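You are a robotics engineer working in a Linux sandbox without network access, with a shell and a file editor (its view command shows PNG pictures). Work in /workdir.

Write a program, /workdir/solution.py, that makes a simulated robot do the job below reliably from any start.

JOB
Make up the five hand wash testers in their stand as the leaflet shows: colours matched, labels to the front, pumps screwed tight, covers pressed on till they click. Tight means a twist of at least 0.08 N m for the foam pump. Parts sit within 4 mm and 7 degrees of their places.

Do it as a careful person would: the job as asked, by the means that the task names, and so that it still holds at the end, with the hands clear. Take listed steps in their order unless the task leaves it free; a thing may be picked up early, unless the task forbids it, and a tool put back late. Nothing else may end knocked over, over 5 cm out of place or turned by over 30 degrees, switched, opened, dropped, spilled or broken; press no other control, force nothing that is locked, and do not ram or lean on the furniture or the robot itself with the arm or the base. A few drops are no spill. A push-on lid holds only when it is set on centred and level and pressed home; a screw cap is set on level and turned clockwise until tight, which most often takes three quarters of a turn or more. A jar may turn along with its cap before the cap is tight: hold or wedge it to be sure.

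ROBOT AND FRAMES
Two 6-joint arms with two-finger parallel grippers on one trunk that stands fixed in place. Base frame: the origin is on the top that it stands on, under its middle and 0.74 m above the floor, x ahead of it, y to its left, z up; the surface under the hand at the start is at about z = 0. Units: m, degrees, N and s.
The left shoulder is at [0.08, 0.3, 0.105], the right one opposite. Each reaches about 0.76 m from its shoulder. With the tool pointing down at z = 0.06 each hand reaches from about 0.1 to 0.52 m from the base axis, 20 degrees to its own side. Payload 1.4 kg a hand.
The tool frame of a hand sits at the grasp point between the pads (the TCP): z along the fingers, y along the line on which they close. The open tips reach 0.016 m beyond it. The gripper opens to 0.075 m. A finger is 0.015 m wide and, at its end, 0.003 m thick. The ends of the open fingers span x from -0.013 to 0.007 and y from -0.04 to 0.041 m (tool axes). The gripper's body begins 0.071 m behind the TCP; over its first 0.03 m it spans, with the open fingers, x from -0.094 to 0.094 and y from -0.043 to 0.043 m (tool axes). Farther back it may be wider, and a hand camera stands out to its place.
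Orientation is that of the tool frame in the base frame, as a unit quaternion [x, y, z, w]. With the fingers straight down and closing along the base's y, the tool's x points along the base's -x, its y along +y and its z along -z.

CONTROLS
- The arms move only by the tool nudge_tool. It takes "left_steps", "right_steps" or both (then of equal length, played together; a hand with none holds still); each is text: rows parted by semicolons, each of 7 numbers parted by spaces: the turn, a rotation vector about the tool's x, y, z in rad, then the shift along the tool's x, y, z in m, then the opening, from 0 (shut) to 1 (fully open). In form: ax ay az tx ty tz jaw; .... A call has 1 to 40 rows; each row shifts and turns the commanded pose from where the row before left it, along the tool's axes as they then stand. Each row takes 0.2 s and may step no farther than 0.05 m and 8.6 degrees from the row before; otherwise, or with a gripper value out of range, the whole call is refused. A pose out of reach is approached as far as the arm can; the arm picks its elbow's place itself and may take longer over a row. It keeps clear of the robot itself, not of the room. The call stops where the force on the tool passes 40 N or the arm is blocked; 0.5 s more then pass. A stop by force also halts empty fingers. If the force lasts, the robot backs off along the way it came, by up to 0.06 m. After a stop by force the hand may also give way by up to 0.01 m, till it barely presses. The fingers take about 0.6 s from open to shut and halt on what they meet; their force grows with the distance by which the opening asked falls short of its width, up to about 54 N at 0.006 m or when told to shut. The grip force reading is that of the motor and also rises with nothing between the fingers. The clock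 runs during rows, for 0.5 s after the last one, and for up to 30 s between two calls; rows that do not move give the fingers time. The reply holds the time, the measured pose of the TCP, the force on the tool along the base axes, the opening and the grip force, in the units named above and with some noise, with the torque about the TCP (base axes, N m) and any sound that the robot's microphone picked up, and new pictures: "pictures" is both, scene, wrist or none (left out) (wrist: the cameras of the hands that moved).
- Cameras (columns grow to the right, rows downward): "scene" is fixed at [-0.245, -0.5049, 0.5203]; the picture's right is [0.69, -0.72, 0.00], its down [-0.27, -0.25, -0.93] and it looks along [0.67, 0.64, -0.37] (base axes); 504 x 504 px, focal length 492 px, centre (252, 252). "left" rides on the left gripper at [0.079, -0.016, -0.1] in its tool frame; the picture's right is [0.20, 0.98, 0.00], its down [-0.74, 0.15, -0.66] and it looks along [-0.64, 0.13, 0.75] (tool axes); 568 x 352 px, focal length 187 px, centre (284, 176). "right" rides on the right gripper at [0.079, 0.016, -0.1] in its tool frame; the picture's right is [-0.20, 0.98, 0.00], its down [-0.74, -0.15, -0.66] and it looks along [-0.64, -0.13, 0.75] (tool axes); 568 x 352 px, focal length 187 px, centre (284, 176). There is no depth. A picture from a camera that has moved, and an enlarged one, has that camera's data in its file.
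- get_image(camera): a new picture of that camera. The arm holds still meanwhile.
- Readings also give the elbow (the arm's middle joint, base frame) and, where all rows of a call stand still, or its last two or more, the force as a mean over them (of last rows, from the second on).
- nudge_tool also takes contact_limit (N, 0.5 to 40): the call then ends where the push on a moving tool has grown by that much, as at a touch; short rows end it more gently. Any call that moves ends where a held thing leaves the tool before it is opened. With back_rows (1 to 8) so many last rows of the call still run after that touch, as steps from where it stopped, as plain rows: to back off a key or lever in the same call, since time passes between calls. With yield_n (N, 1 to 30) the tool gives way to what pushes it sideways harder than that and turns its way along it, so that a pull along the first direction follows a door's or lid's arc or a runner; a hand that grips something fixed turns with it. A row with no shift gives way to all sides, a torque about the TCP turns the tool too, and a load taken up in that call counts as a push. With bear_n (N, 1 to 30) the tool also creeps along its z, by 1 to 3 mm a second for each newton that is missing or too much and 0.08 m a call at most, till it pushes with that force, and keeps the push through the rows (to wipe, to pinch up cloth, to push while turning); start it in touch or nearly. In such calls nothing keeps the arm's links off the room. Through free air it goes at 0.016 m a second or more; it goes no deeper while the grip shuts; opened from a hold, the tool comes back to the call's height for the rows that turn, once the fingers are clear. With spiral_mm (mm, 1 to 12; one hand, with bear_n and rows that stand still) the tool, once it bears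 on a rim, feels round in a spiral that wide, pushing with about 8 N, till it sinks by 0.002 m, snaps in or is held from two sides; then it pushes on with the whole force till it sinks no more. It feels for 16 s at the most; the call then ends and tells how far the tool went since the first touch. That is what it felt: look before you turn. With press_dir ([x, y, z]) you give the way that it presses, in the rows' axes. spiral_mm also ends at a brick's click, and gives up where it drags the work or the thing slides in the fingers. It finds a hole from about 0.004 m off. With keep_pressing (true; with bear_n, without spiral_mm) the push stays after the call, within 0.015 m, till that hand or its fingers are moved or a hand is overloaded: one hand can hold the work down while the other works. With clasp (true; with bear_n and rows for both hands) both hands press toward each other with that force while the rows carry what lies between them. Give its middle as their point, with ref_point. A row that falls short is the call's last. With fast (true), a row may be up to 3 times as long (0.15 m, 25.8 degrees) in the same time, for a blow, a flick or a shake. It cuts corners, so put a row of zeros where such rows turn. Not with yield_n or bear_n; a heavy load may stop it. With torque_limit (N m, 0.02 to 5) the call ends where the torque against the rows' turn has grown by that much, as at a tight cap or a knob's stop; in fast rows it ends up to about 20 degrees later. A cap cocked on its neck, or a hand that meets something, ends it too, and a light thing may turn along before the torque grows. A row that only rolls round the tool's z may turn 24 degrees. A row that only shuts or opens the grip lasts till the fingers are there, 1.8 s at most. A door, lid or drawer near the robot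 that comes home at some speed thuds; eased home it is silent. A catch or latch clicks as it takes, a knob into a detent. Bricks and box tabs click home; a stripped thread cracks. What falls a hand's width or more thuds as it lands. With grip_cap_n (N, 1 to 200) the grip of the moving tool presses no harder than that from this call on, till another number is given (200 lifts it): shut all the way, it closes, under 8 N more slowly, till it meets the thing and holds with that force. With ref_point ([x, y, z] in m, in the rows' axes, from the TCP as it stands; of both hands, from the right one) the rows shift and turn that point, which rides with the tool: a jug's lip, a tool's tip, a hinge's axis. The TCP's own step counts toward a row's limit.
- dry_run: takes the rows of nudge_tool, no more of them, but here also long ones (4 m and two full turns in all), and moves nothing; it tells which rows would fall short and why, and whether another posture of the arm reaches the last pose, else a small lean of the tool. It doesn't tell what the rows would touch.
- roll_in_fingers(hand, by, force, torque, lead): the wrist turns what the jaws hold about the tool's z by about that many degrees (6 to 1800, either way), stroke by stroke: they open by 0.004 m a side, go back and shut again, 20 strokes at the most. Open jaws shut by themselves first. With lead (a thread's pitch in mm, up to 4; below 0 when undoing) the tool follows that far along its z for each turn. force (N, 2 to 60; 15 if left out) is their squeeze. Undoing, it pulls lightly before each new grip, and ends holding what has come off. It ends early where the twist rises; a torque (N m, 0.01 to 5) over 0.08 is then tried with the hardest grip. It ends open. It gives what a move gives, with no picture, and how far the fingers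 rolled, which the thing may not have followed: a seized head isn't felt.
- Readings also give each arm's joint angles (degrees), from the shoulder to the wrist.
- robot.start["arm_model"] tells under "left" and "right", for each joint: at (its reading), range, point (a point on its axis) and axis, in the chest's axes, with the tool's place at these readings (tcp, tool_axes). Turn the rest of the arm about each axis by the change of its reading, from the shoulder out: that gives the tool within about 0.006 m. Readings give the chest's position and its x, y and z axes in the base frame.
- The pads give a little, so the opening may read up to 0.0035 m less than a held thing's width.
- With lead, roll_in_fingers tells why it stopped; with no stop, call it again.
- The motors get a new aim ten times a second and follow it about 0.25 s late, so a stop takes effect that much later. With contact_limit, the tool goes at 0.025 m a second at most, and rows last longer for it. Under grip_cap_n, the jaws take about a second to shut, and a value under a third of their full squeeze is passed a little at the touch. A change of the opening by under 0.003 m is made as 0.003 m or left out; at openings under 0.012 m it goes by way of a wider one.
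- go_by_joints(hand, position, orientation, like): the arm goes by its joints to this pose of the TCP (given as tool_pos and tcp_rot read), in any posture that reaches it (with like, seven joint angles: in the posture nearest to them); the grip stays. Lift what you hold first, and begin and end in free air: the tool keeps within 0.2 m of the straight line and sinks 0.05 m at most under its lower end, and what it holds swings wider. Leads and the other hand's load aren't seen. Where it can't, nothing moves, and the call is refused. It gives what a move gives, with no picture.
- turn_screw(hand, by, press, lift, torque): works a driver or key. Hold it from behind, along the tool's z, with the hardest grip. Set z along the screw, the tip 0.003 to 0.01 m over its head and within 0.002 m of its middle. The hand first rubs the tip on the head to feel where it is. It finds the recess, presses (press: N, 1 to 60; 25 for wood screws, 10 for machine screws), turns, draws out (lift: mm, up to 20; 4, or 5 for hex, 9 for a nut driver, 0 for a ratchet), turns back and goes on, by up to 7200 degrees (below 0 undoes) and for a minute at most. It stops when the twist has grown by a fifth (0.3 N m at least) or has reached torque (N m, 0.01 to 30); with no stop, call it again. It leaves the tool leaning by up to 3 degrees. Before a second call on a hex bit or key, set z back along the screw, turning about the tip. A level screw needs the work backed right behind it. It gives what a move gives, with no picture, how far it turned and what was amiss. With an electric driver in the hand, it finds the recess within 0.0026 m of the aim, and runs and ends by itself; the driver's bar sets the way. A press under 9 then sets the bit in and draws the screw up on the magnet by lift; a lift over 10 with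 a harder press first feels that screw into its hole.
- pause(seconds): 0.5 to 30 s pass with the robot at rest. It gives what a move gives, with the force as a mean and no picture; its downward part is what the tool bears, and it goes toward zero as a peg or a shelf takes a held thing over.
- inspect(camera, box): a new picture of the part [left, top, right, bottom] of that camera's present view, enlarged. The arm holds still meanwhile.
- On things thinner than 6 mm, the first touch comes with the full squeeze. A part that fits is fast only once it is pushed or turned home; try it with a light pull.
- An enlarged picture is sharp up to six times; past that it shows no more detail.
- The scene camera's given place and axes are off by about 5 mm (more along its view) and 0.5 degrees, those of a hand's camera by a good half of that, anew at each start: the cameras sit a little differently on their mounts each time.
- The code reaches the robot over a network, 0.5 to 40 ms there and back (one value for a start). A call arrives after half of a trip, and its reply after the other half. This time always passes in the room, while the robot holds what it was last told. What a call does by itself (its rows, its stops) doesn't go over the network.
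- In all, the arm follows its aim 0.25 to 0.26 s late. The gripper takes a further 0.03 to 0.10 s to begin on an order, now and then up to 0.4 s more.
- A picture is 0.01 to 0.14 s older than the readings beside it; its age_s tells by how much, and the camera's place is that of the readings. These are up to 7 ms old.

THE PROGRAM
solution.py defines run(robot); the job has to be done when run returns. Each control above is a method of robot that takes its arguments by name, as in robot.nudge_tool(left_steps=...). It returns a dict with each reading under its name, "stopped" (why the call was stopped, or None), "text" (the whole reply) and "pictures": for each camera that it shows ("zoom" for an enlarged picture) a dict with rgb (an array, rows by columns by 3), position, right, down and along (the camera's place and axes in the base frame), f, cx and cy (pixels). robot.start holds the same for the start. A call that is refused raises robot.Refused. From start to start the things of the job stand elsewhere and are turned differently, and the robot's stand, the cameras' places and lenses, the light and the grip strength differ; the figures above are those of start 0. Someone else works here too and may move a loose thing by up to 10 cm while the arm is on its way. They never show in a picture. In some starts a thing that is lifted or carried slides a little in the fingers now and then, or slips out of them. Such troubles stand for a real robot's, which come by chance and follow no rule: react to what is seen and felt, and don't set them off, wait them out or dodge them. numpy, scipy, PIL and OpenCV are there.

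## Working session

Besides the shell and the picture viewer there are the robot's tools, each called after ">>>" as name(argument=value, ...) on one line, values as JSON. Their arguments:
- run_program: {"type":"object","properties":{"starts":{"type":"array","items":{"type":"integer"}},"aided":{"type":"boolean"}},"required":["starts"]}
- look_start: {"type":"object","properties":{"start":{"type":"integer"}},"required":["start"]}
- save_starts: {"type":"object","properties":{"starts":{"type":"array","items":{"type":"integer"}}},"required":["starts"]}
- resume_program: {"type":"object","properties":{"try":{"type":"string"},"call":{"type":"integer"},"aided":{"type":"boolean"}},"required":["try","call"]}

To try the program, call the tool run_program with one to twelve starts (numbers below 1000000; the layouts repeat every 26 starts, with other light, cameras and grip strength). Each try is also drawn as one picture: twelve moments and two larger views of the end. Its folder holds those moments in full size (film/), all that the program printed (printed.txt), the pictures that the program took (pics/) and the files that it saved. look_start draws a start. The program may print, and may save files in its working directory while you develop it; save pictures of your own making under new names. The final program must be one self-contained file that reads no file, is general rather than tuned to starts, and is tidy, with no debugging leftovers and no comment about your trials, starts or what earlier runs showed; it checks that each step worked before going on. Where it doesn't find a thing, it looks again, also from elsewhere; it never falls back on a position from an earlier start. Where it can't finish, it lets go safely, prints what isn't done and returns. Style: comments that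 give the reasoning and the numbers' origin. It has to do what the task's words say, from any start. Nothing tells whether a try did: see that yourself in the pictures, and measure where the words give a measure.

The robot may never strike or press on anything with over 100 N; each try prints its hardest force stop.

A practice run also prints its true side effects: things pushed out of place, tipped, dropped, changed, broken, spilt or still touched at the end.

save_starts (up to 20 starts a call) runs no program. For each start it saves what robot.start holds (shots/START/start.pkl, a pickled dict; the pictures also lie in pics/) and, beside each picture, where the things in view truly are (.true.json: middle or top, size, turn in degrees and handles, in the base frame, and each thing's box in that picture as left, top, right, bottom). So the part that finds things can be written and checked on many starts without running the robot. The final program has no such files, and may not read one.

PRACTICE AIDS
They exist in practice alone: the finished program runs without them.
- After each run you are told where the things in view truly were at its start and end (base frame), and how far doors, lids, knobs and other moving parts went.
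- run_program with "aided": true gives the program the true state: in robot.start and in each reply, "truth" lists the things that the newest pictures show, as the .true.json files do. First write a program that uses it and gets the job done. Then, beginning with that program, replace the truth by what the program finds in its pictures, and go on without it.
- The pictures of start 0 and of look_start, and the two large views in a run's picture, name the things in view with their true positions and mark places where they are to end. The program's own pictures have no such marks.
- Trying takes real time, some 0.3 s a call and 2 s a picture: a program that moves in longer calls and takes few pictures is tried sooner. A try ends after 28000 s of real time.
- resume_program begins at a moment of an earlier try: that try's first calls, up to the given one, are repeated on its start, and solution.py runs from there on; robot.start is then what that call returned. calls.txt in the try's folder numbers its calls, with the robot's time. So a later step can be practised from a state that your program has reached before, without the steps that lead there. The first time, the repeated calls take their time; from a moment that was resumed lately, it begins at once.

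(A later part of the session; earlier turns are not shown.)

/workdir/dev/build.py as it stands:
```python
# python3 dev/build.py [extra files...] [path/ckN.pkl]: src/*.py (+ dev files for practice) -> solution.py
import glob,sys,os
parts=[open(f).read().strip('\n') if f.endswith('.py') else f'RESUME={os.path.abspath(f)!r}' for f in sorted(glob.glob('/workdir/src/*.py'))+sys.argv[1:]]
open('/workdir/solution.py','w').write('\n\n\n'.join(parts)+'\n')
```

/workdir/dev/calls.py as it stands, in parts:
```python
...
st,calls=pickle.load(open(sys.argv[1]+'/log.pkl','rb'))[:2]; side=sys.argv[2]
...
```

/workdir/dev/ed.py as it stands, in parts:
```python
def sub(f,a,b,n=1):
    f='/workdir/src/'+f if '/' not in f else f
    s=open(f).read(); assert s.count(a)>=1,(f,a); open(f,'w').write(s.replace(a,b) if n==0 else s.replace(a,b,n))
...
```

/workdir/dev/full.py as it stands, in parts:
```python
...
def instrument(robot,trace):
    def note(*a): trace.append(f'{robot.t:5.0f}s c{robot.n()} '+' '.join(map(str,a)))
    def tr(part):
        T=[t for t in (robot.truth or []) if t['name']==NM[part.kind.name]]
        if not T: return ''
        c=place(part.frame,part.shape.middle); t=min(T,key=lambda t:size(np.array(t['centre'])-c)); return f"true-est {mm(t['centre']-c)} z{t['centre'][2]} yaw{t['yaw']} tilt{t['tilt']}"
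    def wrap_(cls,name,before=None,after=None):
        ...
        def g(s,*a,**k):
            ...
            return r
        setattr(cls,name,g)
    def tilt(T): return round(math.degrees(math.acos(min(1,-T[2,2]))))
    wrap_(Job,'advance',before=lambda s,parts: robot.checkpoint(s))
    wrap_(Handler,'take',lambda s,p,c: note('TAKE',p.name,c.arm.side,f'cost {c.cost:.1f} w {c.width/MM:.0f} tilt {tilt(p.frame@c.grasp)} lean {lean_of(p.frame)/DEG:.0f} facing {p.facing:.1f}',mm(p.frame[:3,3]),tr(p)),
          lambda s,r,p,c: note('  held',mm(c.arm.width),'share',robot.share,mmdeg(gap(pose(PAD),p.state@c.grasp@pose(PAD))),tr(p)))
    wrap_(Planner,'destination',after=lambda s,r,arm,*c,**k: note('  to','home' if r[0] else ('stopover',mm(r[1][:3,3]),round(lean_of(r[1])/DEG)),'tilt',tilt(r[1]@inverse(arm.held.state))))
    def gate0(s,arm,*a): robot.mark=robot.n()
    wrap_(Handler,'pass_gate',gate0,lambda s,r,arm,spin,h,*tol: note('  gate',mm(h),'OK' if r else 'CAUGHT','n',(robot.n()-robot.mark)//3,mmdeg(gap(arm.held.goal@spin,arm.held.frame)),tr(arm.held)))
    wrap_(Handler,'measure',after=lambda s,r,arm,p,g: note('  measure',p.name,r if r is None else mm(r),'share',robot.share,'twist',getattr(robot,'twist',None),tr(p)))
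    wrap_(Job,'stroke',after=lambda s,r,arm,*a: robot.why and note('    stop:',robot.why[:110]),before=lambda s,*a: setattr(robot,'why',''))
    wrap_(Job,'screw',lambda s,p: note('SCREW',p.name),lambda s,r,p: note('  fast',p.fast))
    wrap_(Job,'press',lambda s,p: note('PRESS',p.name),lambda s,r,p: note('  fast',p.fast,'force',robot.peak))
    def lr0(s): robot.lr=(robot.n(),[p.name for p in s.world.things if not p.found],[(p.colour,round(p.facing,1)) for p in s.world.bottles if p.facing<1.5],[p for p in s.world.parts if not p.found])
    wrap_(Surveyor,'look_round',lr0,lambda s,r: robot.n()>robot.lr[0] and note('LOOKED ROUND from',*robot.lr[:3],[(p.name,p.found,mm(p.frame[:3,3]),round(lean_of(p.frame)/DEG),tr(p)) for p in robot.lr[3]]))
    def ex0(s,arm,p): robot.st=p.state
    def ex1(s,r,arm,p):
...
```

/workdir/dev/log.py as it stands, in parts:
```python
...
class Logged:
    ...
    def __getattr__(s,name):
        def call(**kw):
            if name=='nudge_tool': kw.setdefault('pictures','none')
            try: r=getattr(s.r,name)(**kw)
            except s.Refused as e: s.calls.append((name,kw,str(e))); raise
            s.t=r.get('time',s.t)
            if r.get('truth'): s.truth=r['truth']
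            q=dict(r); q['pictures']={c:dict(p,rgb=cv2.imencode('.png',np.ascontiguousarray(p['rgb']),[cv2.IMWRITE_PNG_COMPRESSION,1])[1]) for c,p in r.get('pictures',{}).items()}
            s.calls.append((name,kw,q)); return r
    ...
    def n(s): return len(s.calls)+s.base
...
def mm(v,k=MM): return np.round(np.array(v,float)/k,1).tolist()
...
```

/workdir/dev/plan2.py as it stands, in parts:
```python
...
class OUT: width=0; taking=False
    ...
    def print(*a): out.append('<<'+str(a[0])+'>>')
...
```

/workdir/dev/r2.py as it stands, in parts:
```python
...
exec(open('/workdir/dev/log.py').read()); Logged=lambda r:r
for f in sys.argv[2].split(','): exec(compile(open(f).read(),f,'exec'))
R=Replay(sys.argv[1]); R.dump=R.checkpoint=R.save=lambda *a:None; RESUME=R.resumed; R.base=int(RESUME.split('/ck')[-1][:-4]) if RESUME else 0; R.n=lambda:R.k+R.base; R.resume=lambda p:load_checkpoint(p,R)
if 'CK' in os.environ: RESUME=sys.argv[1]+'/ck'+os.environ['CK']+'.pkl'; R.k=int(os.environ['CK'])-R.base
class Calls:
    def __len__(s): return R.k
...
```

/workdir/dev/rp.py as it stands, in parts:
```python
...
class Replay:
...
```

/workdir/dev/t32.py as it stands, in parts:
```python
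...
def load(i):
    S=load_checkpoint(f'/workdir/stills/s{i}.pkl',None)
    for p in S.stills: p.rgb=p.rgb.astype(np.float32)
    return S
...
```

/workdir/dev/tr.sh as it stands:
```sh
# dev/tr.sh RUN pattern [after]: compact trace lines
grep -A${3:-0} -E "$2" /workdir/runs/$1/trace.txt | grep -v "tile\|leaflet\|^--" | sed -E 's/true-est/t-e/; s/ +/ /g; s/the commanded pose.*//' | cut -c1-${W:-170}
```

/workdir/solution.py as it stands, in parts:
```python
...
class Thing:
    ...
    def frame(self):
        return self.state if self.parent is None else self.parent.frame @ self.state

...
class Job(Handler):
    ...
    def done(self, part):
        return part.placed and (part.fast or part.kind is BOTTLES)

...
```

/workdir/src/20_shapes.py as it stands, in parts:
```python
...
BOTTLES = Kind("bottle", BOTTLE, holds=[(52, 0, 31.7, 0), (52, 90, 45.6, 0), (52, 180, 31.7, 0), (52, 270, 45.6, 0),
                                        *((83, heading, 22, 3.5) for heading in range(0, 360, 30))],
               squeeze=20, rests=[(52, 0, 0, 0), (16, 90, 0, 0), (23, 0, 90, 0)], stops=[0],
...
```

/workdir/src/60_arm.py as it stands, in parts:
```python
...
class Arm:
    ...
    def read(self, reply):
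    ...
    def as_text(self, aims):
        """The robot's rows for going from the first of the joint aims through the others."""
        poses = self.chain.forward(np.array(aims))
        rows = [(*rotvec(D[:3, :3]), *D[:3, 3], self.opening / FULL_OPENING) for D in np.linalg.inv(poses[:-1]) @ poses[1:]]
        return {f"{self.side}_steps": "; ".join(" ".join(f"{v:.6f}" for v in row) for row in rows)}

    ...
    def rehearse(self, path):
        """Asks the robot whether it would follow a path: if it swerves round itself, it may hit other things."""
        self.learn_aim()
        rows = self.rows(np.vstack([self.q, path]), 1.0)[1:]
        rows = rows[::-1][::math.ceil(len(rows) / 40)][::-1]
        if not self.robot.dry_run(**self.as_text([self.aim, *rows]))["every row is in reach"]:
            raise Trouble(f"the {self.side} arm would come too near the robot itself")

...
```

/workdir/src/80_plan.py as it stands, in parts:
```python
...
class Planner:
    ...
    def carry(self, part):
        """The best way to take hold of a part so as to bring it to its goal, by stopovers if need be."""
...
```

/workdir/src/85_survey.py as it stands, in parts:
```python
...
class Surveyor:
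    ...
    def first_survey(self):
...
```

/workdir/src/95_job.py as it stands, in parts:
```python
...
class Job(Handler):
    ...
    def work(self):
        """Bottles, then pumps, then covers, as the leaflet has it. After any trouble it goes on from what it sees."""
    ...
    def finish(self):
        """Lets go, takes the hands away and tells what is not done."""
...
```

```bash
cd /workdir && python3 -c "
exec(open('dev/rp.py').read())
R=Replay('runs/028_start41')
for k in (5,300,876):
    while not R.calls[k][2]['pictures']: k+=1
    for c,p in R.calls[k][2]['pictures'].items(): a=cv2.imdecode(p['rgb'],1); b=cv2.imread(R.files[k+1][c])[:,:,::-1]; print(k,c,R.files[k+1][c],a.shape,b.shape,a.shape==b.shape and np.abs(a.astype(int)-b).mean())
"; for r in 27 30 35 39 40; do echo $(ls runs/028_start$r/pics | wc -l) $(grep -c -E "inspect|get_image" runs/028_start$r/calls.txt); done; cat dev/crop.py; cat dev/calls.py
```

```text
5 left runs/028_start41/pics/007_left.png (352, 568, 3) (352, 568, 3) 0.0
300 zoom runs/028_start41/pics/336_zoom.png (504, 504, 3) (504, 504, 3) 0.0
876 zoom runs/028_start41/pics/932_zoom.png (504, 504, 3) (504, 504, 3) 0.0
946 470
916 455
1438 716
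850 422
1224 609
# python3 dev/crop.py part RUN:ck:call,call ... crops round a part in logged pictures, with the belief of that checkpoint
exec(open('/workdir/dev/rp.py').read()); exec(open('/workdir/dev/log.py').read())
ims=[]
for a in sys.argv[2:]:
    d,ck,ks=a.split(':'); d='runs/'+d; R=Replay(d); J=load_checkpoint(f'{d}/ck{ck}.pkl',R); W=J.world; t=[p for p in W.things if p.name==sys.argv[1]][0]
    for k in map(int,ks.split(',')):
        for n,kw,r in R.calls[max(0,k-R.__dict__.get('base',0)-60):k]:
            if not isinstance(r,str) and 'left_width' in r: [x.read(r) for x in W.arms]
        n,kw,r=R.calls[k-1]; D=dict(list(r['pictures'].values())[0]); D['rgb']=cv2.imdecode(D['rgb'],1); cam=W.camera if kw['camera']=='scene' else [x.lens for x in W.arms if x.side==kw['camera']][0]
        p=W.develop(D,kw['camera'],cam); px,dep=p.project(place(t.frame,t.shape.middle)[None]); x,y=px[0]; r=.11*p.f/dep[0]*2; M=np.float32([[200/r,0,200-2*x*200/r],[0,200/r,200-2*y*200/r]])
        ims.append(cv2.warpAffine(draw(p,W.known(),W.known(),2),M,(400,400),flags=cv2.INTER_CUBIC))
tile(ims,4)
import pickle,sys,numpy as np
np.set_printoptions(precision=2,suppress=True,linewidth=200)
st,calls=pickle.load(open(sys.argv[1]+'/log.pkl','rb'))[:2]; side=sys.argv[2]
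for k in range(int(sys.argv[3]),int(sys.argv[4])):
    n,kw,r=calls[k-1]
    if isinstance(r,str): print(k,n,r); continue
    if side+'_tool_pos' not in r: print(k,n,list(r),r['text'][:200]); continue
    rows=kw.get(side+'_steps'); s=''
    if rows:
        R=np.array([[float(v) for v in x.split()] for x in rows.split(';')]); s=f'{len(R)} rows sum {np.degrees(R[:,:3].sum(0))} {R[:,3:6].sum(0)*1e3}'
    print(k,n[:5],r.get('time'),np.array(r[side+'_joint angles'])[[0,1,3,4,5,6]],np.array(r[side+'_tool_pos'])*1e3,'F',np.array(r[side+'_contact_force']),s,r['stopped'] or '')
    if len(sys.argv)>5: print('    ',r['text'][:int(sys.argv[5])])
```

```bash
cd /workdir && python3 - <<'E'
exec(open('dev/ed.py').read())
sub('dev/log.py',"q['pictures']={c:dict(p,rgb=cv2.imencode('.png',np.ascontiguousarray(p['rgb']),[cv2.IMWRITE_PNG_COMPRESSION,1])[1]) for c,p in r.get('pictures',{}).items()}","q['pictures']={c:{k:v for k,v in p.items() if k!='rgb'} for c,p in r.get('pictures',{}).items()}")
sub('dev/full.py',"(robot.n()-robot.mark)//3","(robot.n()-robot.mark)//4")
sub('dev/full.py',"    seen=[]\n","""    wrap_(World,'relocate',after=lambda s,r,t,share,*a: note('  RELOCATE',t.name,round(share,2),r))
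    wrap_(Surveyor,'seen_on_base',after=lambda s,r,arm,p,*a: r or note('  NOT ON BASE',p.name,robot.share,tr(p)))
    wrap_(Surveyor,'shift',after=lambda s,r,arm,c: r and note('   shift',arm.side,mm(arm.frame[:3,3])))
    wrap_(Job,'first_survey',after=lambda s,r: note('SURVEY',[t.name for t in s.world.things if not t.found],'wall',mm(s.planner.fixed[-1].shape.low[1]),'cpu %.0f'%time.process_time()))
    wrap_(Job,'finish',after=lambda s,r: note('END',[p.name for p in s.world.parts if not s.done(p)]))
    wrap_(Job,'work',after=None); wrap_(Job,'recover'); wrap_(Job,'work_through')
    seen=[]
""")
sub('dev/r2.py',"for f in sys.argv[2].split(','): exec(compile(open(f).read(),f,'exec'))","""for f in sys.argv[2].split(','):
    if f=='own': f=sys.argv[1]+'/solution.py'
    exec(compile(open(f).read(),f,'exec'))
Logged=lambda r:r""")
sub('20_shapes.py','*((83, heading, 22, 3.5)','*((84.5, heading, 22, 3.5)')
E
cd dev; python3 t37.py 25 "
p=max(W.bottles,key=lambda p:p.frame[0,3]); why(S,S.arms[0],p,p.frame,7); print(S.planner.carry(p).cost)"; cd ..; python3 dev/build.py dev/log.py dev/full.py
```

```text
    z84 tilt60 toward29 xz-0.9 hard30 top@0 room50 j5@2
    z84 tilt50 toward29 xz-0.8 hard30 fixed3@0 room46 j3@3
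    z52 tilt50 toward29 xz-0.8 hard26 fixed3@0 room51 j3@3
    z84 tilt40 toward29 xz-0.6 hard21 fixed3@0 room25 j3@3
    z84 tilt60 toward59 xz-0.9 hard30 top@0 room23 j5@2
    z52 tilt40 toward29 xz-0.6 hard17 fixed3@0 room32 j3@3
    z84 tilt40 toward-1 xz-0.6 hard15 fixed3@2 room29 j3@3
9.88337315595375
```

>>> run_program(starts=[52,64,44,57,58,65,66,61], aided=true)

```text
start 52: the program ran to its end; ended at 8 s after 5 calls; force stops 0; side effects: none; picture: runs/029_start52/film.png
truly, at the start (base frame, m): tester stand middle [0.286, 0.166, 0.017], turned -97.0 degrees; tester bottle middle [0.444, 0.204, 0.044], turned -13.0 degrees; tester bottle middle [0.251, 0.459, 0.044], turned 131.0 degrees; tester bottle middle [0.442, 0.346, 0.044], turned 136.0 degrees; tester bottle middle [0.46, 0.452, 0.044], turned 71.0 degrees; tester bottle middle [0.529, 0.442, 0.044], turned -170.0 degrees; foam pump middle [0.425, 0.03, 0.065], turned -98.0 degrees; pump cover middle [0.381, 0.318, 0.017], turned 85.0 degrees; foam pump middle [0.405, -0.119, 0.065], turned -48.0 degrees; pump cover middle [0.429, 0.264, 0.017], turned 111.0 degrees; foam pump middle [0.432, 0.079, 0.065], turned 2.0 degrees; pump cover middle [0.396, 0.422, 0.017], turned 76.0 degrees; foam pump middle [0.418, -0.02, 0.065], turned 52.0 degrees; pump cover middle [0.416, 0.145, 0.017], turned 96.0 degrees; foam pump middle [0.411, -0.069, 0.065], turned 102.0 degrees; pump cover middle [0.349, 0.492, 0.017], turned -128.0 degrees
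truly, at the end (base frame, m): tester stand middle [0.286, 0.166, 0.017], turned -97.0 degrees; tester bottle middle [0.444, 0.204, 0.044], turned -13.0 degrees; tester bottle middle [0.251, 0.459, 0.044], turned 131.0 degrees; tester bottle middle [0.442, 0.346, 0.044], turned 136.0 degrees; tester bottle middle [0.46, 0.452, 0.044], turned 71.0 degrees; tester bottle middle [0.529, 0.442, 0.044], turned -170.0 degrees; foam pump middle [0.425, 0.03, 0.065], turned -98.0 degrees; pump cover middle [0.381, 0.318, 0.017], turned 85.0 degrees; foam pump middle [0.405, -0.119, 0.065], turned -48.0 degrees; pump cover middle [0.429, 0.264, 0.017], turned 111.0 degrees; foam pump middle [0.432, 0.079, 0.065], turned 2.0 degrees; pump cover middle [0.396, 0.422, 0.017], turned 76.0 degrees; foam pump middle [0.418, -0.02, 0.065], turned 52.0 degrees; pump cover middle [0.416, 0.145, 0.017], turned 96.0 degrees; foam pump middle [0.411, -0.069, 0.065], turned 102.0 degrees; pump cover middle [0.349, 0.492, 0.017], turned -128.0 degrees
Traceback (most recent call last):
  File "solution.py", line 1793, in travel
    arm.rehearse(way + list(path))
    ~~~~~~~~~~~~^^^^^^^^^^^^^^^^^^
  File "solution.py", line 924, in rehearse
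    raise Trouble(f"the {self.side} arm would come too near the robot itself")
<run_path>.Trouble: the left arm would come too near the robot itself

cpu 0 wall 4

start 64: the program ran to its end; ended at 8 s after 5 calls; force stops 0; side effects: none; picture: runs/029_start64/film.png
truly, at the start (base frame, m): tester stand middle [0.308, 0.076, 0.017], turned -86.0 degrees; tester bottle middle [0.605, 0.388, 0.044], turned -131.0 degrees; tester bottle middle [0.337, 0.364, 0.044], turned 57.0 degrees; tester bottle middle [0.508, 0.108, 0.044], turned 34.0 degrees; tester bottle middle [0.488, 0.31, 0.044], turned -1.0 degrees; tester bottle middle [0.506, 0.189, 0.044], turned -65.0 degrees; foam pump middle [0.456, -0.065, 0.065], turned -97.0 degrees; pump cover middle [0.398, 0.223, 0.017], turned -23.0 degrees; foam pump middle [0.438, -0.214, 0.065], turned -47.0 degrees; pump cover middle [0.446, 0.166, 0.017], turned 77.0 degrees; foam pump middle [0.462, -0.016, 0.065], turned 3.0 degrees; pump cover middle [0.507, 0.256, 0.017], turned 80.0 degrees; foam pump middle [0.45, -0.115, 0.065], turned 53.0 degrees; pump cover middle [0.397, 0.087, 0.017], turned -24.0 degrees; foam pump middle [0.444, -0.165, 0.065], turned 103.0 degrees; pump cover middle [0.393, 0.282, 0.017], turned 103.0 degrees
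truly, at the end (base frame, m): tester stand middle [0.308, 0.076, 0.017], turned -86.0 degrees; tester bottle middle [0.605, 0.388, 0.044], turned -131.0 degrees; tester bottle middle [0.337, 0.364, 0.044], turned 57.0 degrees; tester bottle middle [0.508, 0.108, 0.044], turned 34.0 degrees; tester bottle middle [0.488, 0.31, 0.044], turned -1.0 degrees; tester bottle middle [0.506, 0.189, 0.044], turned -65.0 degrees; foam pump middle [0.456, -0.065, 0.065], turned -97.0 degrees; pump cover middle [0.398, 0.223, 0.017], turned -23.0 degrees; foam pump middle [0.438, -0.214, 0.065], turned -47.0 degrees; pump cover middle [0.446, 0.166, 0.017], turned 77.0 degrees; foam pump middle [0.462, -0.016, 0.065], turned 3.0 degrees; pump cover middle [0.507, 0.256, 0.017], turned 80.0 degrees; foam pump middle [0.45, -0.115, 0.065], turned 53.0 degrees; pump cover middle [0.397, 0.087, 0.017], turned -24.0 degrees; foam pump middle [0.444, -0.165, 0.065], turned 103.0 degrees; pump cover middle [0.393, 0.282, 0.017], turned 103.0 degrees
Traceback (most recent call last):
  File "solution.py", line 1793, in travel
    arm.rehearse(way + list(path))
    ~~~~~~~~~~~~^^^^^^^^^^^^^^^^^^
  File "solution.py", line 924, in rehearse
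    raise Trouble(f"the {self.side} arm would come too near the robot itself")
<run_path>.Trouble: the left arm would come too near the robot itself

cpu 0 wall 4

start 44: the program ran to its end; ended at 8 s after 5 calls; force stops 0; side effects: none; picture: runs/029_start44/film.png
truly, at the start (base frame, m): tester stand middle [0.215, 0.16, 0.017], turned -85.0 degrees; tester bottle middle [0.344, 0.448, 0.044], turned 31.0 degrees; tester bottle middle [0.489, 0.462, 0.044], turned 127.0 degrees; tester bottle middle [0.422, 0.246, 0.044], turned -56.0 degrees; tester bottle middle [0.391, 0.345, 0.044], turned -40.0 degrees; foam pump middle [0.382, 0.04, 0.065], turned -92.0 degrees; pump cover middle [0.302, 0.328, 0.017], turned -112.0 degrees; foam pump middle [0.376, -0.11, 0.065], turned -42.0 degrees; pump cover middle [0.353, 0.152, 0.017], turned 102.0 degrees; foam pump middle [0.383, 0.09, 0.065], turned 8.0 degrees; pump cover middle [0.249, 0.397, 0.017], turned 93.0 degrees; foam pump middle [0.38, -0.01, 0.065], turned 58.0 degrees; pump cover middle [0.349, 0.213, 0.017], turned 121.0 degrees; foam pump middle [0.378, -0.06, 0.065], turned 108.0 degrees; pump cover middle [0.251, 0.471, 0.017], turned -1.0 degrees; figure one tile middle [0.356, -0.312, 0.032], turned -90.0 degrees
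truly, at the end (base frame, m): tester stand middle [0.215, 0.16, 0.017], turned -85.0 degrees; tester bottle middle [0.344, 0.448, 0.044], turned 31.0 degrees; tester bottle middle [0.489, 0.462, 0.044], turned 127.0 degrees; tester bottle middle [0.422, 0.246, 0.044], turned -56.0 degrees; tester bottle middle [0.391, 0.345, 0.044], turned -40.0 degrees; tester bottle middle [0.163, 0.42, 0.044], turned 65.0 degrees; foam pump middle [0.382, 0.04, 0.065], turned -92.0 degrees; pump cover middle [0.302, 0.328, 0.017], turned -112.0 degrees; foam pump middle [0.376, -0.11, 0.065], turned -42.0 degrees; pump cover middle [0.353, 0.152, 0.017], turned 102.0 degrees; foam pump middle [0.383, 0.09, 0.065], turned 8.0 degrees; pump cover middle [0.249, 0.397, 0.017], turned 93.0 degrees; foam pump middle [0.38, -0.01, 0.065], turned 58.0 degrees; pump cover middle [0.349, 0.213, 0.017], turned 121.0 degrees; foam pump middle [0.378, -0.06, 0.065], turned 108.0 degrees; pump cover middle [0.251, 0.471, 0.017], turned -1.0 degrees
Traceback (most recent call last):
  File "solution.py", line 1793, in travel
    arm.rehearse(way + list(path))
    ~~~~~~~~~~~~^^^^^^^^^^^^^^^^^^
  File "solution.py", line 924, in rehearse
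    raise Trouble(f"the {self.side} arm would come too near the robot itself")
<run_path>.Trouble: the left arm would come too near the robot itself

cpu 0 wall 4

start 57: the program ran to its end; ended at 8 s after 5 calls; force stops 0; side effects: none; picture: runs/029_start57/film.png
truly, at the start (base frame, m): tester stand middle [0.221, 0.167, 0.017], turned -82.0 degrees; tester bottle middle [0.322, 0.031, 0.044], turned -83.0 degrees; tester bottle middle [0.408, 0.476, 0.044], turned 136.0 degrees; tester bottle middle [0.422, 0.212, 0.044], turned 159.0 degrees; tester bottle middle [0.39, 0.401, 0.044], turned 122.0 degrees; tester bottle middle [0.258, 0.41, 0.044], turned 110.0 degrees; foam pump middle [0.408, 0.051, 0.065], turned -90.0 degrees; pump cover middle [0.393, 0.309, 0.017], turned 66.0 degrees; foam pump middle [0.407, -0.169, 0.022], turned -126.0 degrees; pump cover middle [0.357, 0.24, 0.017], turned 78.0 degrees; foam pump middle [0.408, 0.101, 0.065], turned 10.0 degrees; pump cover middle [0.333, 0.332, 0.017], turned 72.0 degrees; foam pump middle [0.409, 0.001, 0.065], turned 60.0 degrees; pump cover middle [0.341, 0.182, 0.017], turned 56.0 degrees; foam pump middle [0.409, -0.049, 0.065], turned 110.0 degrees; pump cover middle [0.322, 0.495, 0.017], turned -103.0 degrees
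truly, at the end (base frame, m): tester stand middle [0.221, 0.167, 0.017], turned -82.0 degrees; tester bottle middle [0.322, 0.031, 0.044], turned -83.0 degrees; tester bottle middle [0.408, 0.476, 0.044], turned 136.0 degrees; tester bottle middle [0.422, 0.212, 0.044], turned 159.0 degrees; tester bottle middle [0.39, 0.401, 0.044], turned 122.0 degrees; tester bottle middle [0.258, 0.41, 0.044], turned 110.0 degrees; foam pump middle [0.408, 0.051, 0.065], turned -90.0 degrees; pump cover middle [0.393, 0.309, 0.017], turned 66.0 degrees; foam pump middle [0.407, -0.169, 0.022], turned -126.0 degrees; pump cover middle [0.357, 0.24, 0.017], turned 78.0 degrees; foam pump middle [0.408, 0.101, 0.065], turned 10.0 degrees; pump cover middle [0.333, 0.332, 0.017], turned 72.0 degrees; foam pump middle [0.409, 0.001, 0.065], turned 60.0 degrees; pump cover middle [0.341, 0.182, 0.017], turned 56.0 degrees; foam pump middle [0.409, -0.049, 0.065], turned 110.0 degrees; pump cover middle [0.322, 0.495, 0.017], turned -103.0 degrees
Traceback (most recent call last):
  File "solution.py", line 1793, in travel
    arm.rehearse(way + list(path))
    ~~~~~~~~~~~~^^^^^^^^^^^^^^^^^^
  File "solution.py", line 924, in rehearse
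    raise Trouble(f"the {self.side} arm would come too near the robot itself")
<run_path>.Trouble: the left arm would come too near the robot itself

cpu 0 wall 4

start 58: the program ran to its end; ended at 8 s after 5 calls; force stops 0; side effects: none; picture: runs/029_start58/film.png
truly, at the start (base frame, m): tester stand middle [0.234, 0.054, 0.017], turned -83.0 degrees; tester bottle middle [0.217, 0.361, 0.044], turned -32.0 degrees; tester bottle middle [0.318, 0.417, 0.044], turned 29.0 degrees; tester bottle middle [0.498, -0.235, 0.044], turned 16.0 degrees; tester bottle middle [0.424, 0.187, 0.044], turned 158.0 degrees; tester bottle middle [0.455, 0.349, 0.044], turned 171.0 degrees; foam pump middle [0.4, -0.055, 0.065], turned -90.0 degrees; pump cover middle [0.437, 0.12, 0.017], turned 119.0 degrees; foam pump middle [0.382, -0.286, 0.022], turned -133.0 degrees; pump cover middle [0.331, 0.139, 0.017], turned 107.0 degrees; foam pump middle [0.4, -0.005, 0.065], turned 10.0 degrees; pump cover middle [0.445, 0.263, 0.017], turned 86.0 degrees; foam pump middle [0.4, -0.105, 0.065], turned 60.0 degrees; pump cover middle [0.341, 0.068, 0.017], turned 82.0 degrees; foam pump middle [0.4, -0.155, 0.065], turned 110.0 degrees; pump cover middle [0.32, 0.338, 0.017], turned 71.0 degrees
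truly, at the end (base frame, m): tester stand middle [0.234, 0.054, 0.017], turned -83.0 degrees; tester bottle middle [0.217, 0.361, 0.044], turned -32.0 degrees; tester bottle middle [0.318, 0.417, 0.044], turned 29.0 degrees; tester bottle middle [0.498, -0.235, 0.044], turned 16.0 degrees; tester bottle middle [0.424, 0.187, 0.044], turned 158.0 degrees; tester bottle middle [0.455, 0.349, 0.044], turned 171.0 degrees; foam pump middle [0.4, -0.055, 0.065], turned -90.0 degrees; pump cover middle [0.437, 0.12, 0.017], turned 119.0 degrees; foam pump middle [0.382, -0.286, 0.022], turned -133.0 degrees; pump cover middle [0.331, 0.139, 0.017], turned 107.0 degrees; foam pump middle [0.4, -0.005, 0.065], turned 10.0 degrees; pump cover middle [0.445, 0.263, 0.017], turned 86.0 degrees; foam pump middle [0.4, -0.105, 0.065], turned 60.0 degrees; pump cover middle [0.341, 0.068, 0.017], turned 82.0 degrees; foam pump middle [0.4, -0.155, 0.065], turned 110.0 degrees; pump cover middle [0.32, 0.338, 0.017], turned 71.0 degrees
Traceback (most recent call last):
  File "solution.py", line 1793, in travel
    arm.rehearse(way + list(path))
    ~~~~~~~~~~~~^^^^^^^^^^^^^^^^^^
  File "solution.py", line 924, in rehearse
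    raise Trouble(f"the {self.side} arm would come too near the robot itself")
<run_path>.Trouble: the left arm would come too near the robot itself

cpu 0 wall 4

start 65: the program ran to its end; ended at 7 s after 5 calls; force stops 0; side effects: none; picture: runs/029_start65/film.png
truly, at the start (base frame, m): tester stand middle [0.288, 0.056, 0.017], turned -78.0 degrees; tester bottle middle [0.559, 0.341, 0.044], turned 144.0 degrees; tester bottle middle [0.42, 0.41, 0.044], turned -84.0 degrees; tester bottle middle [0.489, 0.199, 0.044], turned 112.0 degrees; tester bottle middle [0.487, 0.31, 0.044], turned 90.0 degrees; tester bottle middle [0.263, 0.355, 0.044], turned -14.0 degrees; foam pump middle [0.442, -0.078, 0.065], turned -78.0 degrees; pump cover middle [0.399, 0.231, 0.017], turned 94.0 degrees; pump cover middle [0.4, 0.115, 0.017], turned 75.0 degrees; foam pump middle [0.511, 0.083, 0.022], turned 62.0 degrees; pump cover middle [0.388, 0.3, 0.017], turned 96.0 degrees; foam pump middle [0.452, -0.127, 0.065], turned 72.0 degrees; pump cover middle [0.434, 0.047, 0.017], turned -40.0 degrees; foam pump middle [0.463, -0.176, 0.065], turned 122.0 degrees; pump cover middle [0.354, 0.382, 0.017], turned 81.0 degrees; figure four tile middle [0.41, -0.328, 0.032], turned -90.0 degrees
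truly, at the end (base frame, m): tester stand middle [0.288, 0.056, 0.017], turned -78.0 degrees; tester bottle middle [0.559, 0.341, 0.044], turned 144.0 degrees; tester bottle middle [0.42, 0.41, 0.044], turned -84.0 degrees; tester bottle middle [0.489, 0.199, 0.044], turned 112.0 degrees; tester bottle middle [0.487, 0.31, 0.044], turned 90.0 degrees; tester bottle middle [0.263, 0.355, 0.044], turned -14.0 degrees; foam pump middle [0.442, -0.078, 0.065], turned -78.0 degrees; pump cover middle [0.399, 0.231, 0.017], turned 94.0 degrees; foam pump middle [0.473, -0.225, 0.065], turned -28.0 degrees; pump cover middle [0.4, 0.115, 0.017], turned 75.0 degrees; foam pump middle [0.511, 0.083, 0.022], turned 62.0 degrees; pump cover middle [0.388, 0.3, 0.017], turned 96.0 degrees; foam pump middle [0.452, -0.127, 0.065], turned 72.0 degrees; pump cover middle [0.434, 0.047, 0.017], turned -40.0 degrees; foam pump middle [0.463, -0.176, 0.065], turned 122.0 degrees; pump cover middle [0.354, 0.382, 0.017], turned 81.0 degrees
Traceback (most recent call last):
  File "solution.py", line 1793, in travel
    arm.rehearse(way + list(path))
    ~~~~~~~~~~~~^^^^^^^^^^^^^^^^^^
  File "solution.py", line 924, in rehearse
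    raise Trouble(f"the {self.side} arm would come too near the robot itself")
<run_path>.Trouble: the left arm would come too near the robot itself

cpu 0 wall 4

start 66: the program ran to its end; ended at 8 s after 5 calls; force stops 0; side effects: none; picture: runs/029_start66/film.png
truly, at the start (base frame, m): tester stand middle [0.205, 0.035, 0.017], turned -91.0 degrees; tester bottle middle [0.422, 0.324, 0.044], turned -78.0 degrees; tester bottle middle [0.236, 0.381, 0.044], turned 112.0 degrees; tester bottle middle [0.407, 0.122, 0.044], turned -87.0 degrees; tester bottle middle [0.488, 0.376, 0.044], turned 133.0 degrees; tester bottle middle [0.402, 0.24, 0.044], turned 37.0 degrees; foam pump middle [0.361, -0.062, 0.065], turned -93.0 degrees; pump cover middle [0.276, 0.229, 0.017], turned 82.0 degrees; foam pump middle [0.365, -0.256, 0.022], turned 34.0 degrees; pump cover middle [0.283, 0.173, 0.017], turned 69.0 degrees; foam pump middle [0.363, -0.012, 0.065], turned 7.0 degrees; pump cover middle [0.317, 0.293, 0.017], turned 74.0 degrees; foam pump middle [0.358, -0.112, 0.065], turned 57.0 degrees; pump cover middle [0.331, 0.102, 0.017], turned 75.0 degrees; foam pump middle [0.356, -0.162, 0.065], turned 107.0 degrees; pump cover middle [0.352, 0.376, 0.017], turned 159.0 degrees
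truly, at the end (base frame, m): tester stand middle [0.205, 0.035, 0.017], turned -91.0 degrees; tester bottle middle [0.422, 0.324, 0.044], turned -78.0 degrees; tester bottle middle [0.236, 0.381, 0.044], turned 112.0 degrees; tester bottle middle [0.407, 0.122, 0.044], turned -87.0 degrees; tester bottle middle [0.488, 0.376, 0.044], turned 133.0 degrees; tester bottle middle [0.402, 0.24, 0.044], turned 37.0 degrees; foam pump middle [0.361, -0.062, 0.065], turned -93.0 degrees; pump cover middle [0.276, 0.229, 0.017], turned 82.0 degrees; foam pump middle [0.365, -0.256, 0.022], turned 34.0 degrees; pump cover middle [0.283, 0.173, 0.017], turned 69.0 degrees; foam pump middle [0.363, -0.012, 0.065], turned 7.0 degrees; pump cover middle [0.317, 0.293, 0.017], turned 74.0 degrees; foam pump middle [0.358, -0.112, 0.065], turned 57.0 degrees; pump cover middle [0.331, 0.102, 0.017], turned 75.0 degrees; foam pump middle [0.356, -0.162, 0.065], turned 107.0 degrees; pump cover middle [0.352, 0.376, 0.017], turned 159.0 degrees
Traceback (most recent call last):
  File "solution.py", line 1793, in travel
    arm.rehearse(way + list(path))
    ~~~~~~~~~~~~^^^^^^^^^^^^^^^^^^
  File "solution.py", line 924, in rehearse
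    raise Trouble(f"the {self.side} arm would come too near the robot itself")
<run_path>.Trouble: the left arm would come too near the robot itself

cpu 0 wall 4

start 61: the program ran to its end; ended at 8 s after 5 calls; force stops 0; side effects: none; picture: runs/029_start61/film.png
truly, at the start (base frame, m): tester stand middle [0.153, 0.031, 0.017], turned -95.0 degrees; tester bottle middle [0.362, 0.189, 0.044], turned -78.0 degrees; tester bottle middle [0.368, 0.378, 0.044], turned 106.0 degrees; tester bottle middle [0.259, -0.016, 0.044], turned 34.0 degrees; tester bottle middle [0.524, 0.372, 0.044], turned -10.0 degrees; tester bottle middle [0.171, 0.326, 0.044], turned -73.0 degrees; foam pump middle [0.357, -0.062, 0.065], turned -91.0 degrees; pump cover middle [0.257, 0.233, 0.017], turned 110.0 degrees; foam pump middle [0.363, -0.254, 0.022], turned 138.0 degrees; pump cover middle [0.264, 0.153, 0.017], turned 111.0 degrees; foam pump middle [0.358, -0.012, 0.065], turned 9.0 degrees; pump cover middle [0.354, 0.275, 0.017], turned 91.0 degrees; foam pump middle [0.356, -0.112, 0.065], turned 59.0 degrees; pump cover middle [0.252, 0.092, 0.017], turned 76.0 degrees; foam pump middle [0.355, -0.162, 0.065], turned 109.0 degrees; pump cover middle [0.3, 0.37, 0.017], turned 82.0 degrees
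truly, at the end (base frame, m): tester stand middle [0.153, 0.031, 0.017], turned -95.0 degrees; tester bottle middle [0.362, 0.189, 0.044], turned -78.0 degrees; tester bottle middle [0.368, 0.378, 0.044], turned 106.0 degrees; tester bottle middle [0.524, 0.372, 0.044], turned -10.0 degrees; tester bottle middle [0.171, 0.326, 0.044], turned -73.0 degrees; foam pump middle [0.357, -0.062, 0.065], turned -91.0 degrees; pump cover middle [0.257, 0.233, 0.017], turned 110.0 degrees; foam pump middle [0.363, -0.254, 0.022], turned 138.0 degrees; pump cover middle [0.264, 0.153, 0.017], turned 111.0 degrees; foam pump middle [0.358, -0.012, 0.065], turned 9.0 degrees; pump cover middle [0.354, 0.275, 0.017], turned 91.0 degrees; foam pump middle [0.356, -0.112, 0.065], turned 59.0 degrees; pump cover middle [0.252, 0.092, 0.017], turned 76.0 degrees; foam pump middle [0.355, -0.162, 0.065], turned 109.0 degrees; pump cover middle [0.3, 0.37, 0.017], turned 82.0 degrees; figure four tile middle [0.261, -0.333, 0.032], turned -91.0 degrees
Traceback (most recent call last):
  File "solution.py", line 1793, in travel
    arm.rehearse(way + list(path))
    ~~~~~~~~~~~~^^^^^^^^^^^^^^^^^^
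  File "solution.py", line 924, in rehearse
    raise Trouble(f"the {self.side} arm would come too near the robot itself")
<run_path>.Trouble: the left arm would come too near the robot itself

cpu 0 wall 4
```

```bash
cd /workdir && python3 -c "
import pickle
s,c,_=pickle.load(open('runs/029_start52/log.pkl','rb')); n,k,r=c[-1]; print(n,{a:b for a,b in r.items() if a not in('text',)}); print(r['text'][:900]); print(len(list(k.values())[0].split(';')))
s,c,_=pickle.load(open('runs/027_start9/log.pkl','rb'))
import collections,re
D=[r for n,k,r in c if n=='dry_run']; print(collections.Counter(tuple(r) for r in D)); print(collections.Counter(re.sub(r'[-0-9.]+','#',r['text'])[:260] for r in D).most_common(6))"
```

```text
dry_run {'stopped': None, 'every row is in reach': '', 'truth': [{'name': 'tester stand', 'centre': [0.286, 0.166, 0.017], 'size': [0.39, 0.07, 0.034], 'yaw': -97.0, 'tilt': 0, 'foot_top_z': [0.0, 0.034]}, {'name': 'tester bottle', 'centre': [0.444, 0.204, 0.044], 'size': [0.046, 0.032, 0.087], 'yaw': -13.0, 'tilt': 0, 'foot_top_z': [0.0, 0.087]}, {'name': 'tester bottle', 'centre': [0.251, 0.459, 0.044], 'size': [0.046, 0.032, 0.087], 'yaw': 131.0, 'tilt': 0, 'foot_top_z': [0.0, 0.087]}, {'name': 'tester bottle', 'centre': [0.442, 0.346, 0.044], 'size': [0.046, 0.032, 0.087], 'yaw': 136.0, 'tilt': 0, 'foot_top_z': [0.0, 0.087]}, {'name': 'tester bottle', 'centre': [0.46, 0.452, 0.044], 'size': [0.046, 0.032, 0.087], 'yaw': 71.0, 'tilt': 0, 'foot_top_z': [0.0, 0.087]}, {'name': 'tester bottle', 'centre': [0.529, 0.442, 0.044], 'size': [0.046, 0.032, 0.087], 'yaw': -170.0, 'tilt': 0, 'foot_top_z': [0.0, 0.087]}, {'name': 'foam pump', 'centre': [0.425, 0.03, 0.065], 'size': [0.033, 0.033, 0.102], 'yaw': -98.0, 'tilt': 0, 'foot_top_z': [0.014, 0.116]}, {'name':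 'pump cover', 'centre': [0.381, 0.318, 0.017], 'size': [0.032, 0.031, 0.034], 'yaw': 85.0, 'tilt': 0, 'foot_top_z': [0.0, 0.034]}, {'name': 'foam pump', 'centre': [0.405, -0.119, 0.065], 'size': [0.033, 0.033, 0.102], 'yaw': -48.0, 'tilt': 0, 'foot_top_z': [0.014, 0.116]}, {'name': 'pump cover', 'centre': [0.429, 0.264, 0.017], 'size': [0.032, 0.031, 0.034], 'yaw': 111.0, 'tilt': 0, 'foot_top_z': [0.0, 0.034]}, {'name': 'foam pump', 'centre': [0.432, 0.079, 0.065], 'size': [0.033, 0.033, 0.102], 'yaw': 2.0, 'tilt': 0, 'foot_top_z': [0.014, 0.116]}, {'name': 'pump cover', 'centre': [0.396, 0.422, 0.017], 'size': [0.032, 0.031, 0.034], 'yaw': 76.0, 'tilt': 0, 'foot_top_z': [0.0, 0.034]}, {'name': 'foam pump', 'centre': [0.418, -0.02, 0.065], 'size': [0.033, 0.033, 0.102], 'yaw': 52.0, 'tilt': 0, 'foot_top_z': [0.014, 0.116]}, {'name': 'pump cover', 'centre': [0.416, 0.145, 0.017], 'size': [0.032, 0.031, 0.034], 'yaw': 96.0, 'tilt': 0, 'foot_top_z': [0.0, 0.034]}, {'name': 'foam pump', 'centre': [0.411, -0.069, 0.065], 'size': [0.033, 0.033, 0.102], 'yaw': 102.0, 'tilt': 0, 'foot_top_z': [0.014, 0.116]}, {'name': 'pump cover', 'centre': [0.349, 0.492, 0.017], 'size': [0.032, 0.031, 0.034], 'yaw': -128.0, 'tilt': 0, 'foot_top_z': [0.0, 0.034]}], 'pictures': {}}
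every row is in reach
4
Counter({('stopped', 'text', 'every row is in reach', 'truth', 'pictures'): 268, ('stopped', 'text', 'left hand would fall short', 'truth', 'pictures'): 30, ('stopped', 'text', 'right hand would fall short', 'truth', 'pictures'): 22})
[('every row is in reach', 268), ("left hand would fall short: row # (row #: the arm would meet the robot's body; short by # m and # degrees; no clear posture reaches the last pose from here; it does with the tool turned by [#, #, #] degrees about the base axes)", 4), ("left hand would fall short: row #, # (row #: the arm would meet the robot's body; short by # m and # degrees; no clear posture reaches the last pose from here; it does with the tool turned by [#, #, #] degrees about the base axes)", 4), ("right hand would fall short: row #, # (row #: the arm would meet the robot's body; short by # m and # degrees; no clear posture reaches the last pose from here; it does with the tool turned by [#, #, #] degrees about the base axes)", 4), ("left hand would fall short: row #, #, #, #, # (row #: the arm would meet the robot's body; short by # m and # degrees; no clear posture reaches the last pose from here; it does with the tool turned by [#, #, #] degrees about the base axes)", 3), ("left hand would fall short: row #, #, #, #, #, # (row #: the arm would meet the robot's body; short by # m and # degrees; no clear posture reaches the last pose from here; it does with the tool turned by [#, #, #] degrees about the base axes)", 3)]
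```

```bash
cd /workdir && python3 - <<'E'
exec(open('dev/ed.py').read())
sub('60_arm.py','''        if not self.robot.dry_run(**self.as_text([self.aim, *rows]))["every row is in reach"]:''','''        if "every row is in reach" not in self.robot.dry_run(**self.as_text([self.aim, *rows]))["text"]:''')
E
cat > dev/m5.py <<'E'
def MAIN(J):
    J.first_survey(); W=J.world; k=min(range(5),key=lambda k:J.planner.carry(W.bottles[k]).cost)
    W.bottles,W.pumps,W.covers=[[g[k]] for g in (W.bottles,W.pumps,W.covers)]
    J.work(); J.finish()
E
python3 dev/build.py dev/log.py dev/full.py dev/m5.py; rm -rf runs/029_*
```

```text
(no output)
```

>>> run_program(starts=[52], aided=true)

```text
start 52: the program ran to its end; ended at 296 s after 229 calls; force stops 0; side effects: none; picture: runs/030_start52/film.png
truly, at the start (base frame, m): tester stand middle [0.286, 0.166, 0.017], turned -97.0 degrees; tester bottle middle [0.444, 0.204, 0.044], turned -13.0 degrees; tester bottle middle [0.251, 0.459, 0.044], turned 131.0 degrees; tester bottle middle [0.442, 0.346, 0.044], turned 136.0 degrees; tester bottle middle [0.46, 0.452, 0.044], turned 71.0 degrees; tester bottle middle [0.529, 0.442, 0.044], turned -170.0 degrees; foam pump middle [0.425, 0.03, 0.065], turned -98.0 degrees; pump cover middle [0.381, 0.318, 0.017], turned 85.0 degrees; foam pump middle [0.405, -0.119, 0.065], turned -48.0 degrees; pump cover middle [0.429, 0.264, 0.017], turned 111.0 degrees; foam pump middle [0.432, 0.079, 0.065], turned 2.0 degrees; pump cover middle [0.396, 0.422, 0.017], turned 76.0 degrees; foam pump middle [0.418, -0.02, 0.065], turned 52.0 degrees; pump cover middle [0.416, 0.145, 0.017], turned 96.0 degrees; foam pump middle [0.411, -0.069, 0.065],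 turned 102.0 degrees; pump cover middle [0.349, 0.492, 0.017], turned -128.0 degrees
truly, at the end (base frame, m): tester stand middle [0.286, 0.166, 0.017], turned -97.0 degrees; tester bottle middle [0.444, 0.204, 0.044], turned -13.0 degrees; tester bottle middle [0.295, 0.241, 0.052], turned -96.0 degrees; tester bottle middle [0.442, 0.346, 0.044], turned 136.0 degrees; tester bottle middle [0.46, 0.452, 0.044], turned 71.0 degrees; tester bottle middle [0.529, 0.442, 0.044], turned -170.0 degrees; foam pump middle [0.425, 0.03, 0.065], turned -98.0 degrees; pump cover middle [0.381, 0.318, 0.017], turned 85.0 degrees; foam pump middle [0.295, 0.241, 0.075], turned -25.0 degrees; pump cover middle [0.362, 0.236, 0.017], turned 111.0 degrees; foam pump middle [0.432, 0.079, 0.065], turned 2.0 degrees; pump cover middle [0.396, 0.422, 0.017], turned 76.0 degrees; foam pump middle [0.418, -0.02, 0.065], turned 52.0 degrees; pump cover middle [0.416, 0.145, 0.017], turned 96.0 degrees; foam pump middle [0.411, -0.069, 0.065], turned 102.0 degrees; pump cover middle [0.349, 0.492, 0.017], turned -128.0 degrees
the yellow cover is not as it was
the yellow cover is not as it was
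the yellow cover is not as it was
the stand has been moved
the yellow cover is not as it was
Traceback (most recent call last):
  File "solution.py", line 1906, in <lambda>
    views.sort(key=lambda view: size(view[0].forward(view[1])[:2, 3] - near[:2]))
                                     ~~~~~~~~~~~~~~~^^^^^^^^^
  File "solution.py", line 874, in forward
    return shifted(self.chain.forward(q + self.offsets), self.shift)
                                      ~~^~~~~~~~~~~~~~
TypeError: unsupported operand type(s) for +: 'NoneType' and 'float'

cpu 52 wall 263
```

```bash
cd /workdir && W=190 bash dev/tr.sh 030_start52 "." | head -70
```

```text
 27s c18 shift left [208.7, 298.9, 299.6]
 42s c31 SURVEY [] wall 546.3 cpu 25
 42s c31 TAKE yellow bottle left cost 0.1 w 32 tilt 0 lean 0 facing 12.0 [250.0, 458.9, 0.4] t-e [1.0, 0.1, 0.4] z0.044 yaw131.0 tilt0
 72s c33 shift right [381.6, -29.6, 273.1]
 85s c51 held 31.7 share 0.7 0.2 -0.2 -2.2 / 0.0 -0.2 1.1 t-e [1.1, 0.8, -1.4] z0.062 yaw130.0 tilt0
 85s c51 to home tilt 0
 88s c53 shift right [180.4, -29.4, 274.1]
 102s c76 gate 33.0 OK n 4 -0.6 -0.5 34.2 / -0.1 -0.0 0.4 t-e [0.2, 1.6, -0.8] z0.085 yaw-96.0 tilt1
 105s c80 gate 14.0 OK n 1 -0.5 0.9 12.6 / 0.4 0.2 0.1 t-e [-0.1, 1.6, -1.2] z0.063 yaw-96.0 tilt0
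 108s c84 gate 0.0 OK n 1 0.7 -0.3 1.3 / 0.2 0.2 -0.0 t-e [0.6, 1.6, -0.9] z0.052 yaw-97.0 tilt0
 112s c89 measure yellow bottle 1.1 share 0.87 twist 0.03 t-e [0.2, 1.2, -0.7] z0.052 yaw-97.0 tilt0
 112s c89 TAKE yellow pump left cost 4.8 w 33 tilt 40 lean 0 facing 0.0 [404.5, -120.6, 14.4] t-e [0.8, 1.8, -0.2] z0.065 yaw-48.0 tilt0
 117s c91 shift right [180.8, -170.4, 271.3]
 138s c111 held 32.4 share 0.72 -0.2 0.2 1.4 / 0.3 -0.2 -0.1 t-e [0.1, 2.3, -0.5] z0.134 yaw-48.0 tilt1
 138s c111 to home tilt 40
 140s c113 shift right [182.4, -30.1, 263.4]
 148s c124 gate 77.0 OK n 1 -0.6 0.8 74.7 / 0.3 0.0 -0.2 t-e [0.0, 1.6, -1.4] z0.15 yaw-27.0 tilt0
 153s c132 gate 17.0 OK n 2 0.4 -0.2 17.0 / 0.2 -0.2 -0.3 t-e [0.3, 1.8, -0.7] z0.093 yaw-26.0 tilt0
 155s c136 gate 10.0 OK n 1 -1.1 -0.7 8.8 / -0.4 0.4 -0.0 t-e [0.4, 2.1, -0.4] z0.085 yaw-25.0 tilt1
 160s c141 measure yellow pump 5.7 share 0.84 twist -0.03 t-e [0.6, 1.8, -1.3] z0.081 yaw-25.0 tilt0
 160s c141 SCREW yellow pump
 179s c152 measure yellow pump 3.5 share 0.63 twist -0.02 t-e [0.4, 2.0, -0.1] z0.08 yaw-159.0 tilt0
 195s c159 measure yellow pump 1.9 share 0.59 twist 0.0 t-e [-0.0, 2.3, 0.5] z0.079 yaw66.0 tilt0
 211s c166 measure yellow pump 0.4 share 0.57 twist 0.02 t-e [0.2, 2.3, 1.0] z0.078 yaw-68.0 tilt0
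 227s c173 measure yellow pump -1.1 share 0.55 twist -0.05 t-e [-0.0, 2.4, 1.5] z0.077 yaw159.0 tilt0
 244s c180 measure yellow pump -2.5 share 0.59 twist 0.0 t-e [-0.2, 2.3, 1.9] z0.076 yaw24.0 tilt0
 258s c184 stop: the left arm stopped: stopped in row 8 (left hand): the torque grew by the amount asked; 
 258s c187 measure yellow pump -0.1 share 0.59 twist -0.01 t-e [0.1, 1.7, -1.4] z0.075 yaw-18.0 tilt0
 268s c192 stop: the left arm stopped: stopped in row 4 (left hand): the torque grew by the amount asked; 
 268s c195 measure yellow pump 0.2 share 0.62 twist 0.01 t-e [0.6, 1.4, -1.7] z0.075 yaw-25.0 tilt0
 272s c197 fast True
 272s c197 TAKE yellow cover left cost 0.4 w 31 tilt 10 lean 0 facing 0.0 [428.7, 262.7, -0.2] t-e [0.4, 1.3, 0.1] z0.017 yaw111.0 tilt0
 275s c202 RELOCATE yellow cover 0.47 True
 275s c202 !! take the yellow cover is not as it was
 275s c202 TAKE yellow cover left cost 0.4 w 31 tilt 10 lean 0 facing 0.0 [428.6, 263.1, -0.3] t-e [0.4, 0.9, 0.2] z0.017 yaw111.0 tilt0
 277s c207 RELOCATE yellow cover 0.47 True
 277s c207 !! take the yellow cover is not as it was
 277s c207 TAKE yellow cover left cost 0.4 w 31 tilt 10 lean 0 facing 0.0 [428.7, 263.3, -0.5] t-e [0.3, 0.7, 0.4] z0.017 yaw111.0 tilt0
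 279s c212 RELOCATE yellow cover 0.46 True
 279s c212 !! take the yellow cover is not as it was
 279s c212 TAKE yellow cover left cost 0.4 w 31 tilt 10 lean 0 facing 0.0 [428.7, 263.4, -0.6] t-e [0.3, 0.7, 0.5] z0.017 yaw111.0 tilt0
 282s c217 RELOCATE yellow cover 0.48 False
 284s c221 RELOCATE stand 0.12 True
 284s c221 !! follow_up the stand has been moved
 287s c222 TAKE yellow cover left cost 0.5 w 31 tilt 10 lean 0 facing 0.0 [428.6, 263.4, -0.5] t-e [0.3, 0.7, 0.4] z0.017 yaw111.0 tilt0
 289s c224 shift right [180.9, -29.1, 269.8]
 296s c228 TRUE NEW pump cover [362.0, 236.0, 17.0] 111.0 0
 296s c229 MOVED yellow cover False 0.0 0.0 0.0 / 0.0 0.0 0.0 [115. 0.] t-e [-66.6, -27.3, 0.4] z0.017 yaw111.0 tilt0
 296s c229 !! take the yellow cover is not as it was
Traceback (most recent call last):
 File "solution.py", line 2341, in run
 MAIN(J)
 ~~~~^^^
 File "solution.py", line 2351, in MAIN
 J.work(); J.finish()
 ~~~~~~^^
 File "solution.py", line 2274, in g
 try: r=f(s,*a,**k)
 ~^^^^^^^^^^
 File "solution.py", line 2193, in work
 self.work_through(parts)
 ~~~~~~~~~~~~~~~~~^^^^^^^
 File "solution.py", line 2274, in g
 try: r=f(s,*a,**k)
 ~^^^^^^^^^^
 File "solution.py", line 2177, in work_through
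 self.look_round()
 ~~~~~~~~~~~~~~~^^
 File "solution.py", line 2274, in g
 try: r=f(s,*a,**k)
```

```bash
cd /workdir && CK=141 WANT="178 179 180 185 186 187" SC=1 python3 dev/r2.py runs/030_start52 own "show(cols=3,w=380)" | tail -3
```

```text
Stopped: the left arm was held up

cpu 0 wall 0Traceback (most recent call last):
  File "/workdir/dev/r2.py", line 37, in <module>
    if len(sys.argv)>3: exec(sys.argv[3])
                        ~~~~^^^^^^^^^^^^^
  File "<string>", line 1, in <module>
  File "/workdir/dev/r2.py", line 36, in show
    d=dict(SHOTS); tile([d[k] if w is None else cv2.resize(d[k],None,fx=w/d[k].shape[0],fy=w/d[k].shape[0],interpolation=cv2.INTER_AREA) for k in ks or sorted(d)],cols)
                   ~~~~^^^^^^^^^^^^^^^^^^^^^^^^^^^^^^^^^^^^^^^^^^^^^^^^^^^^^^^^^^^^^^^^^^^^^^^^^^^^^^^^^^^^^^^^^^^^^^^^^^^^^^^^^^^^^^^^^^^^^^^^^^^^^^^^^^^^^^^^^^^^^^^^^
  File "<string>", line 30, in tile
ValueError: max() iterable argument is empty
```

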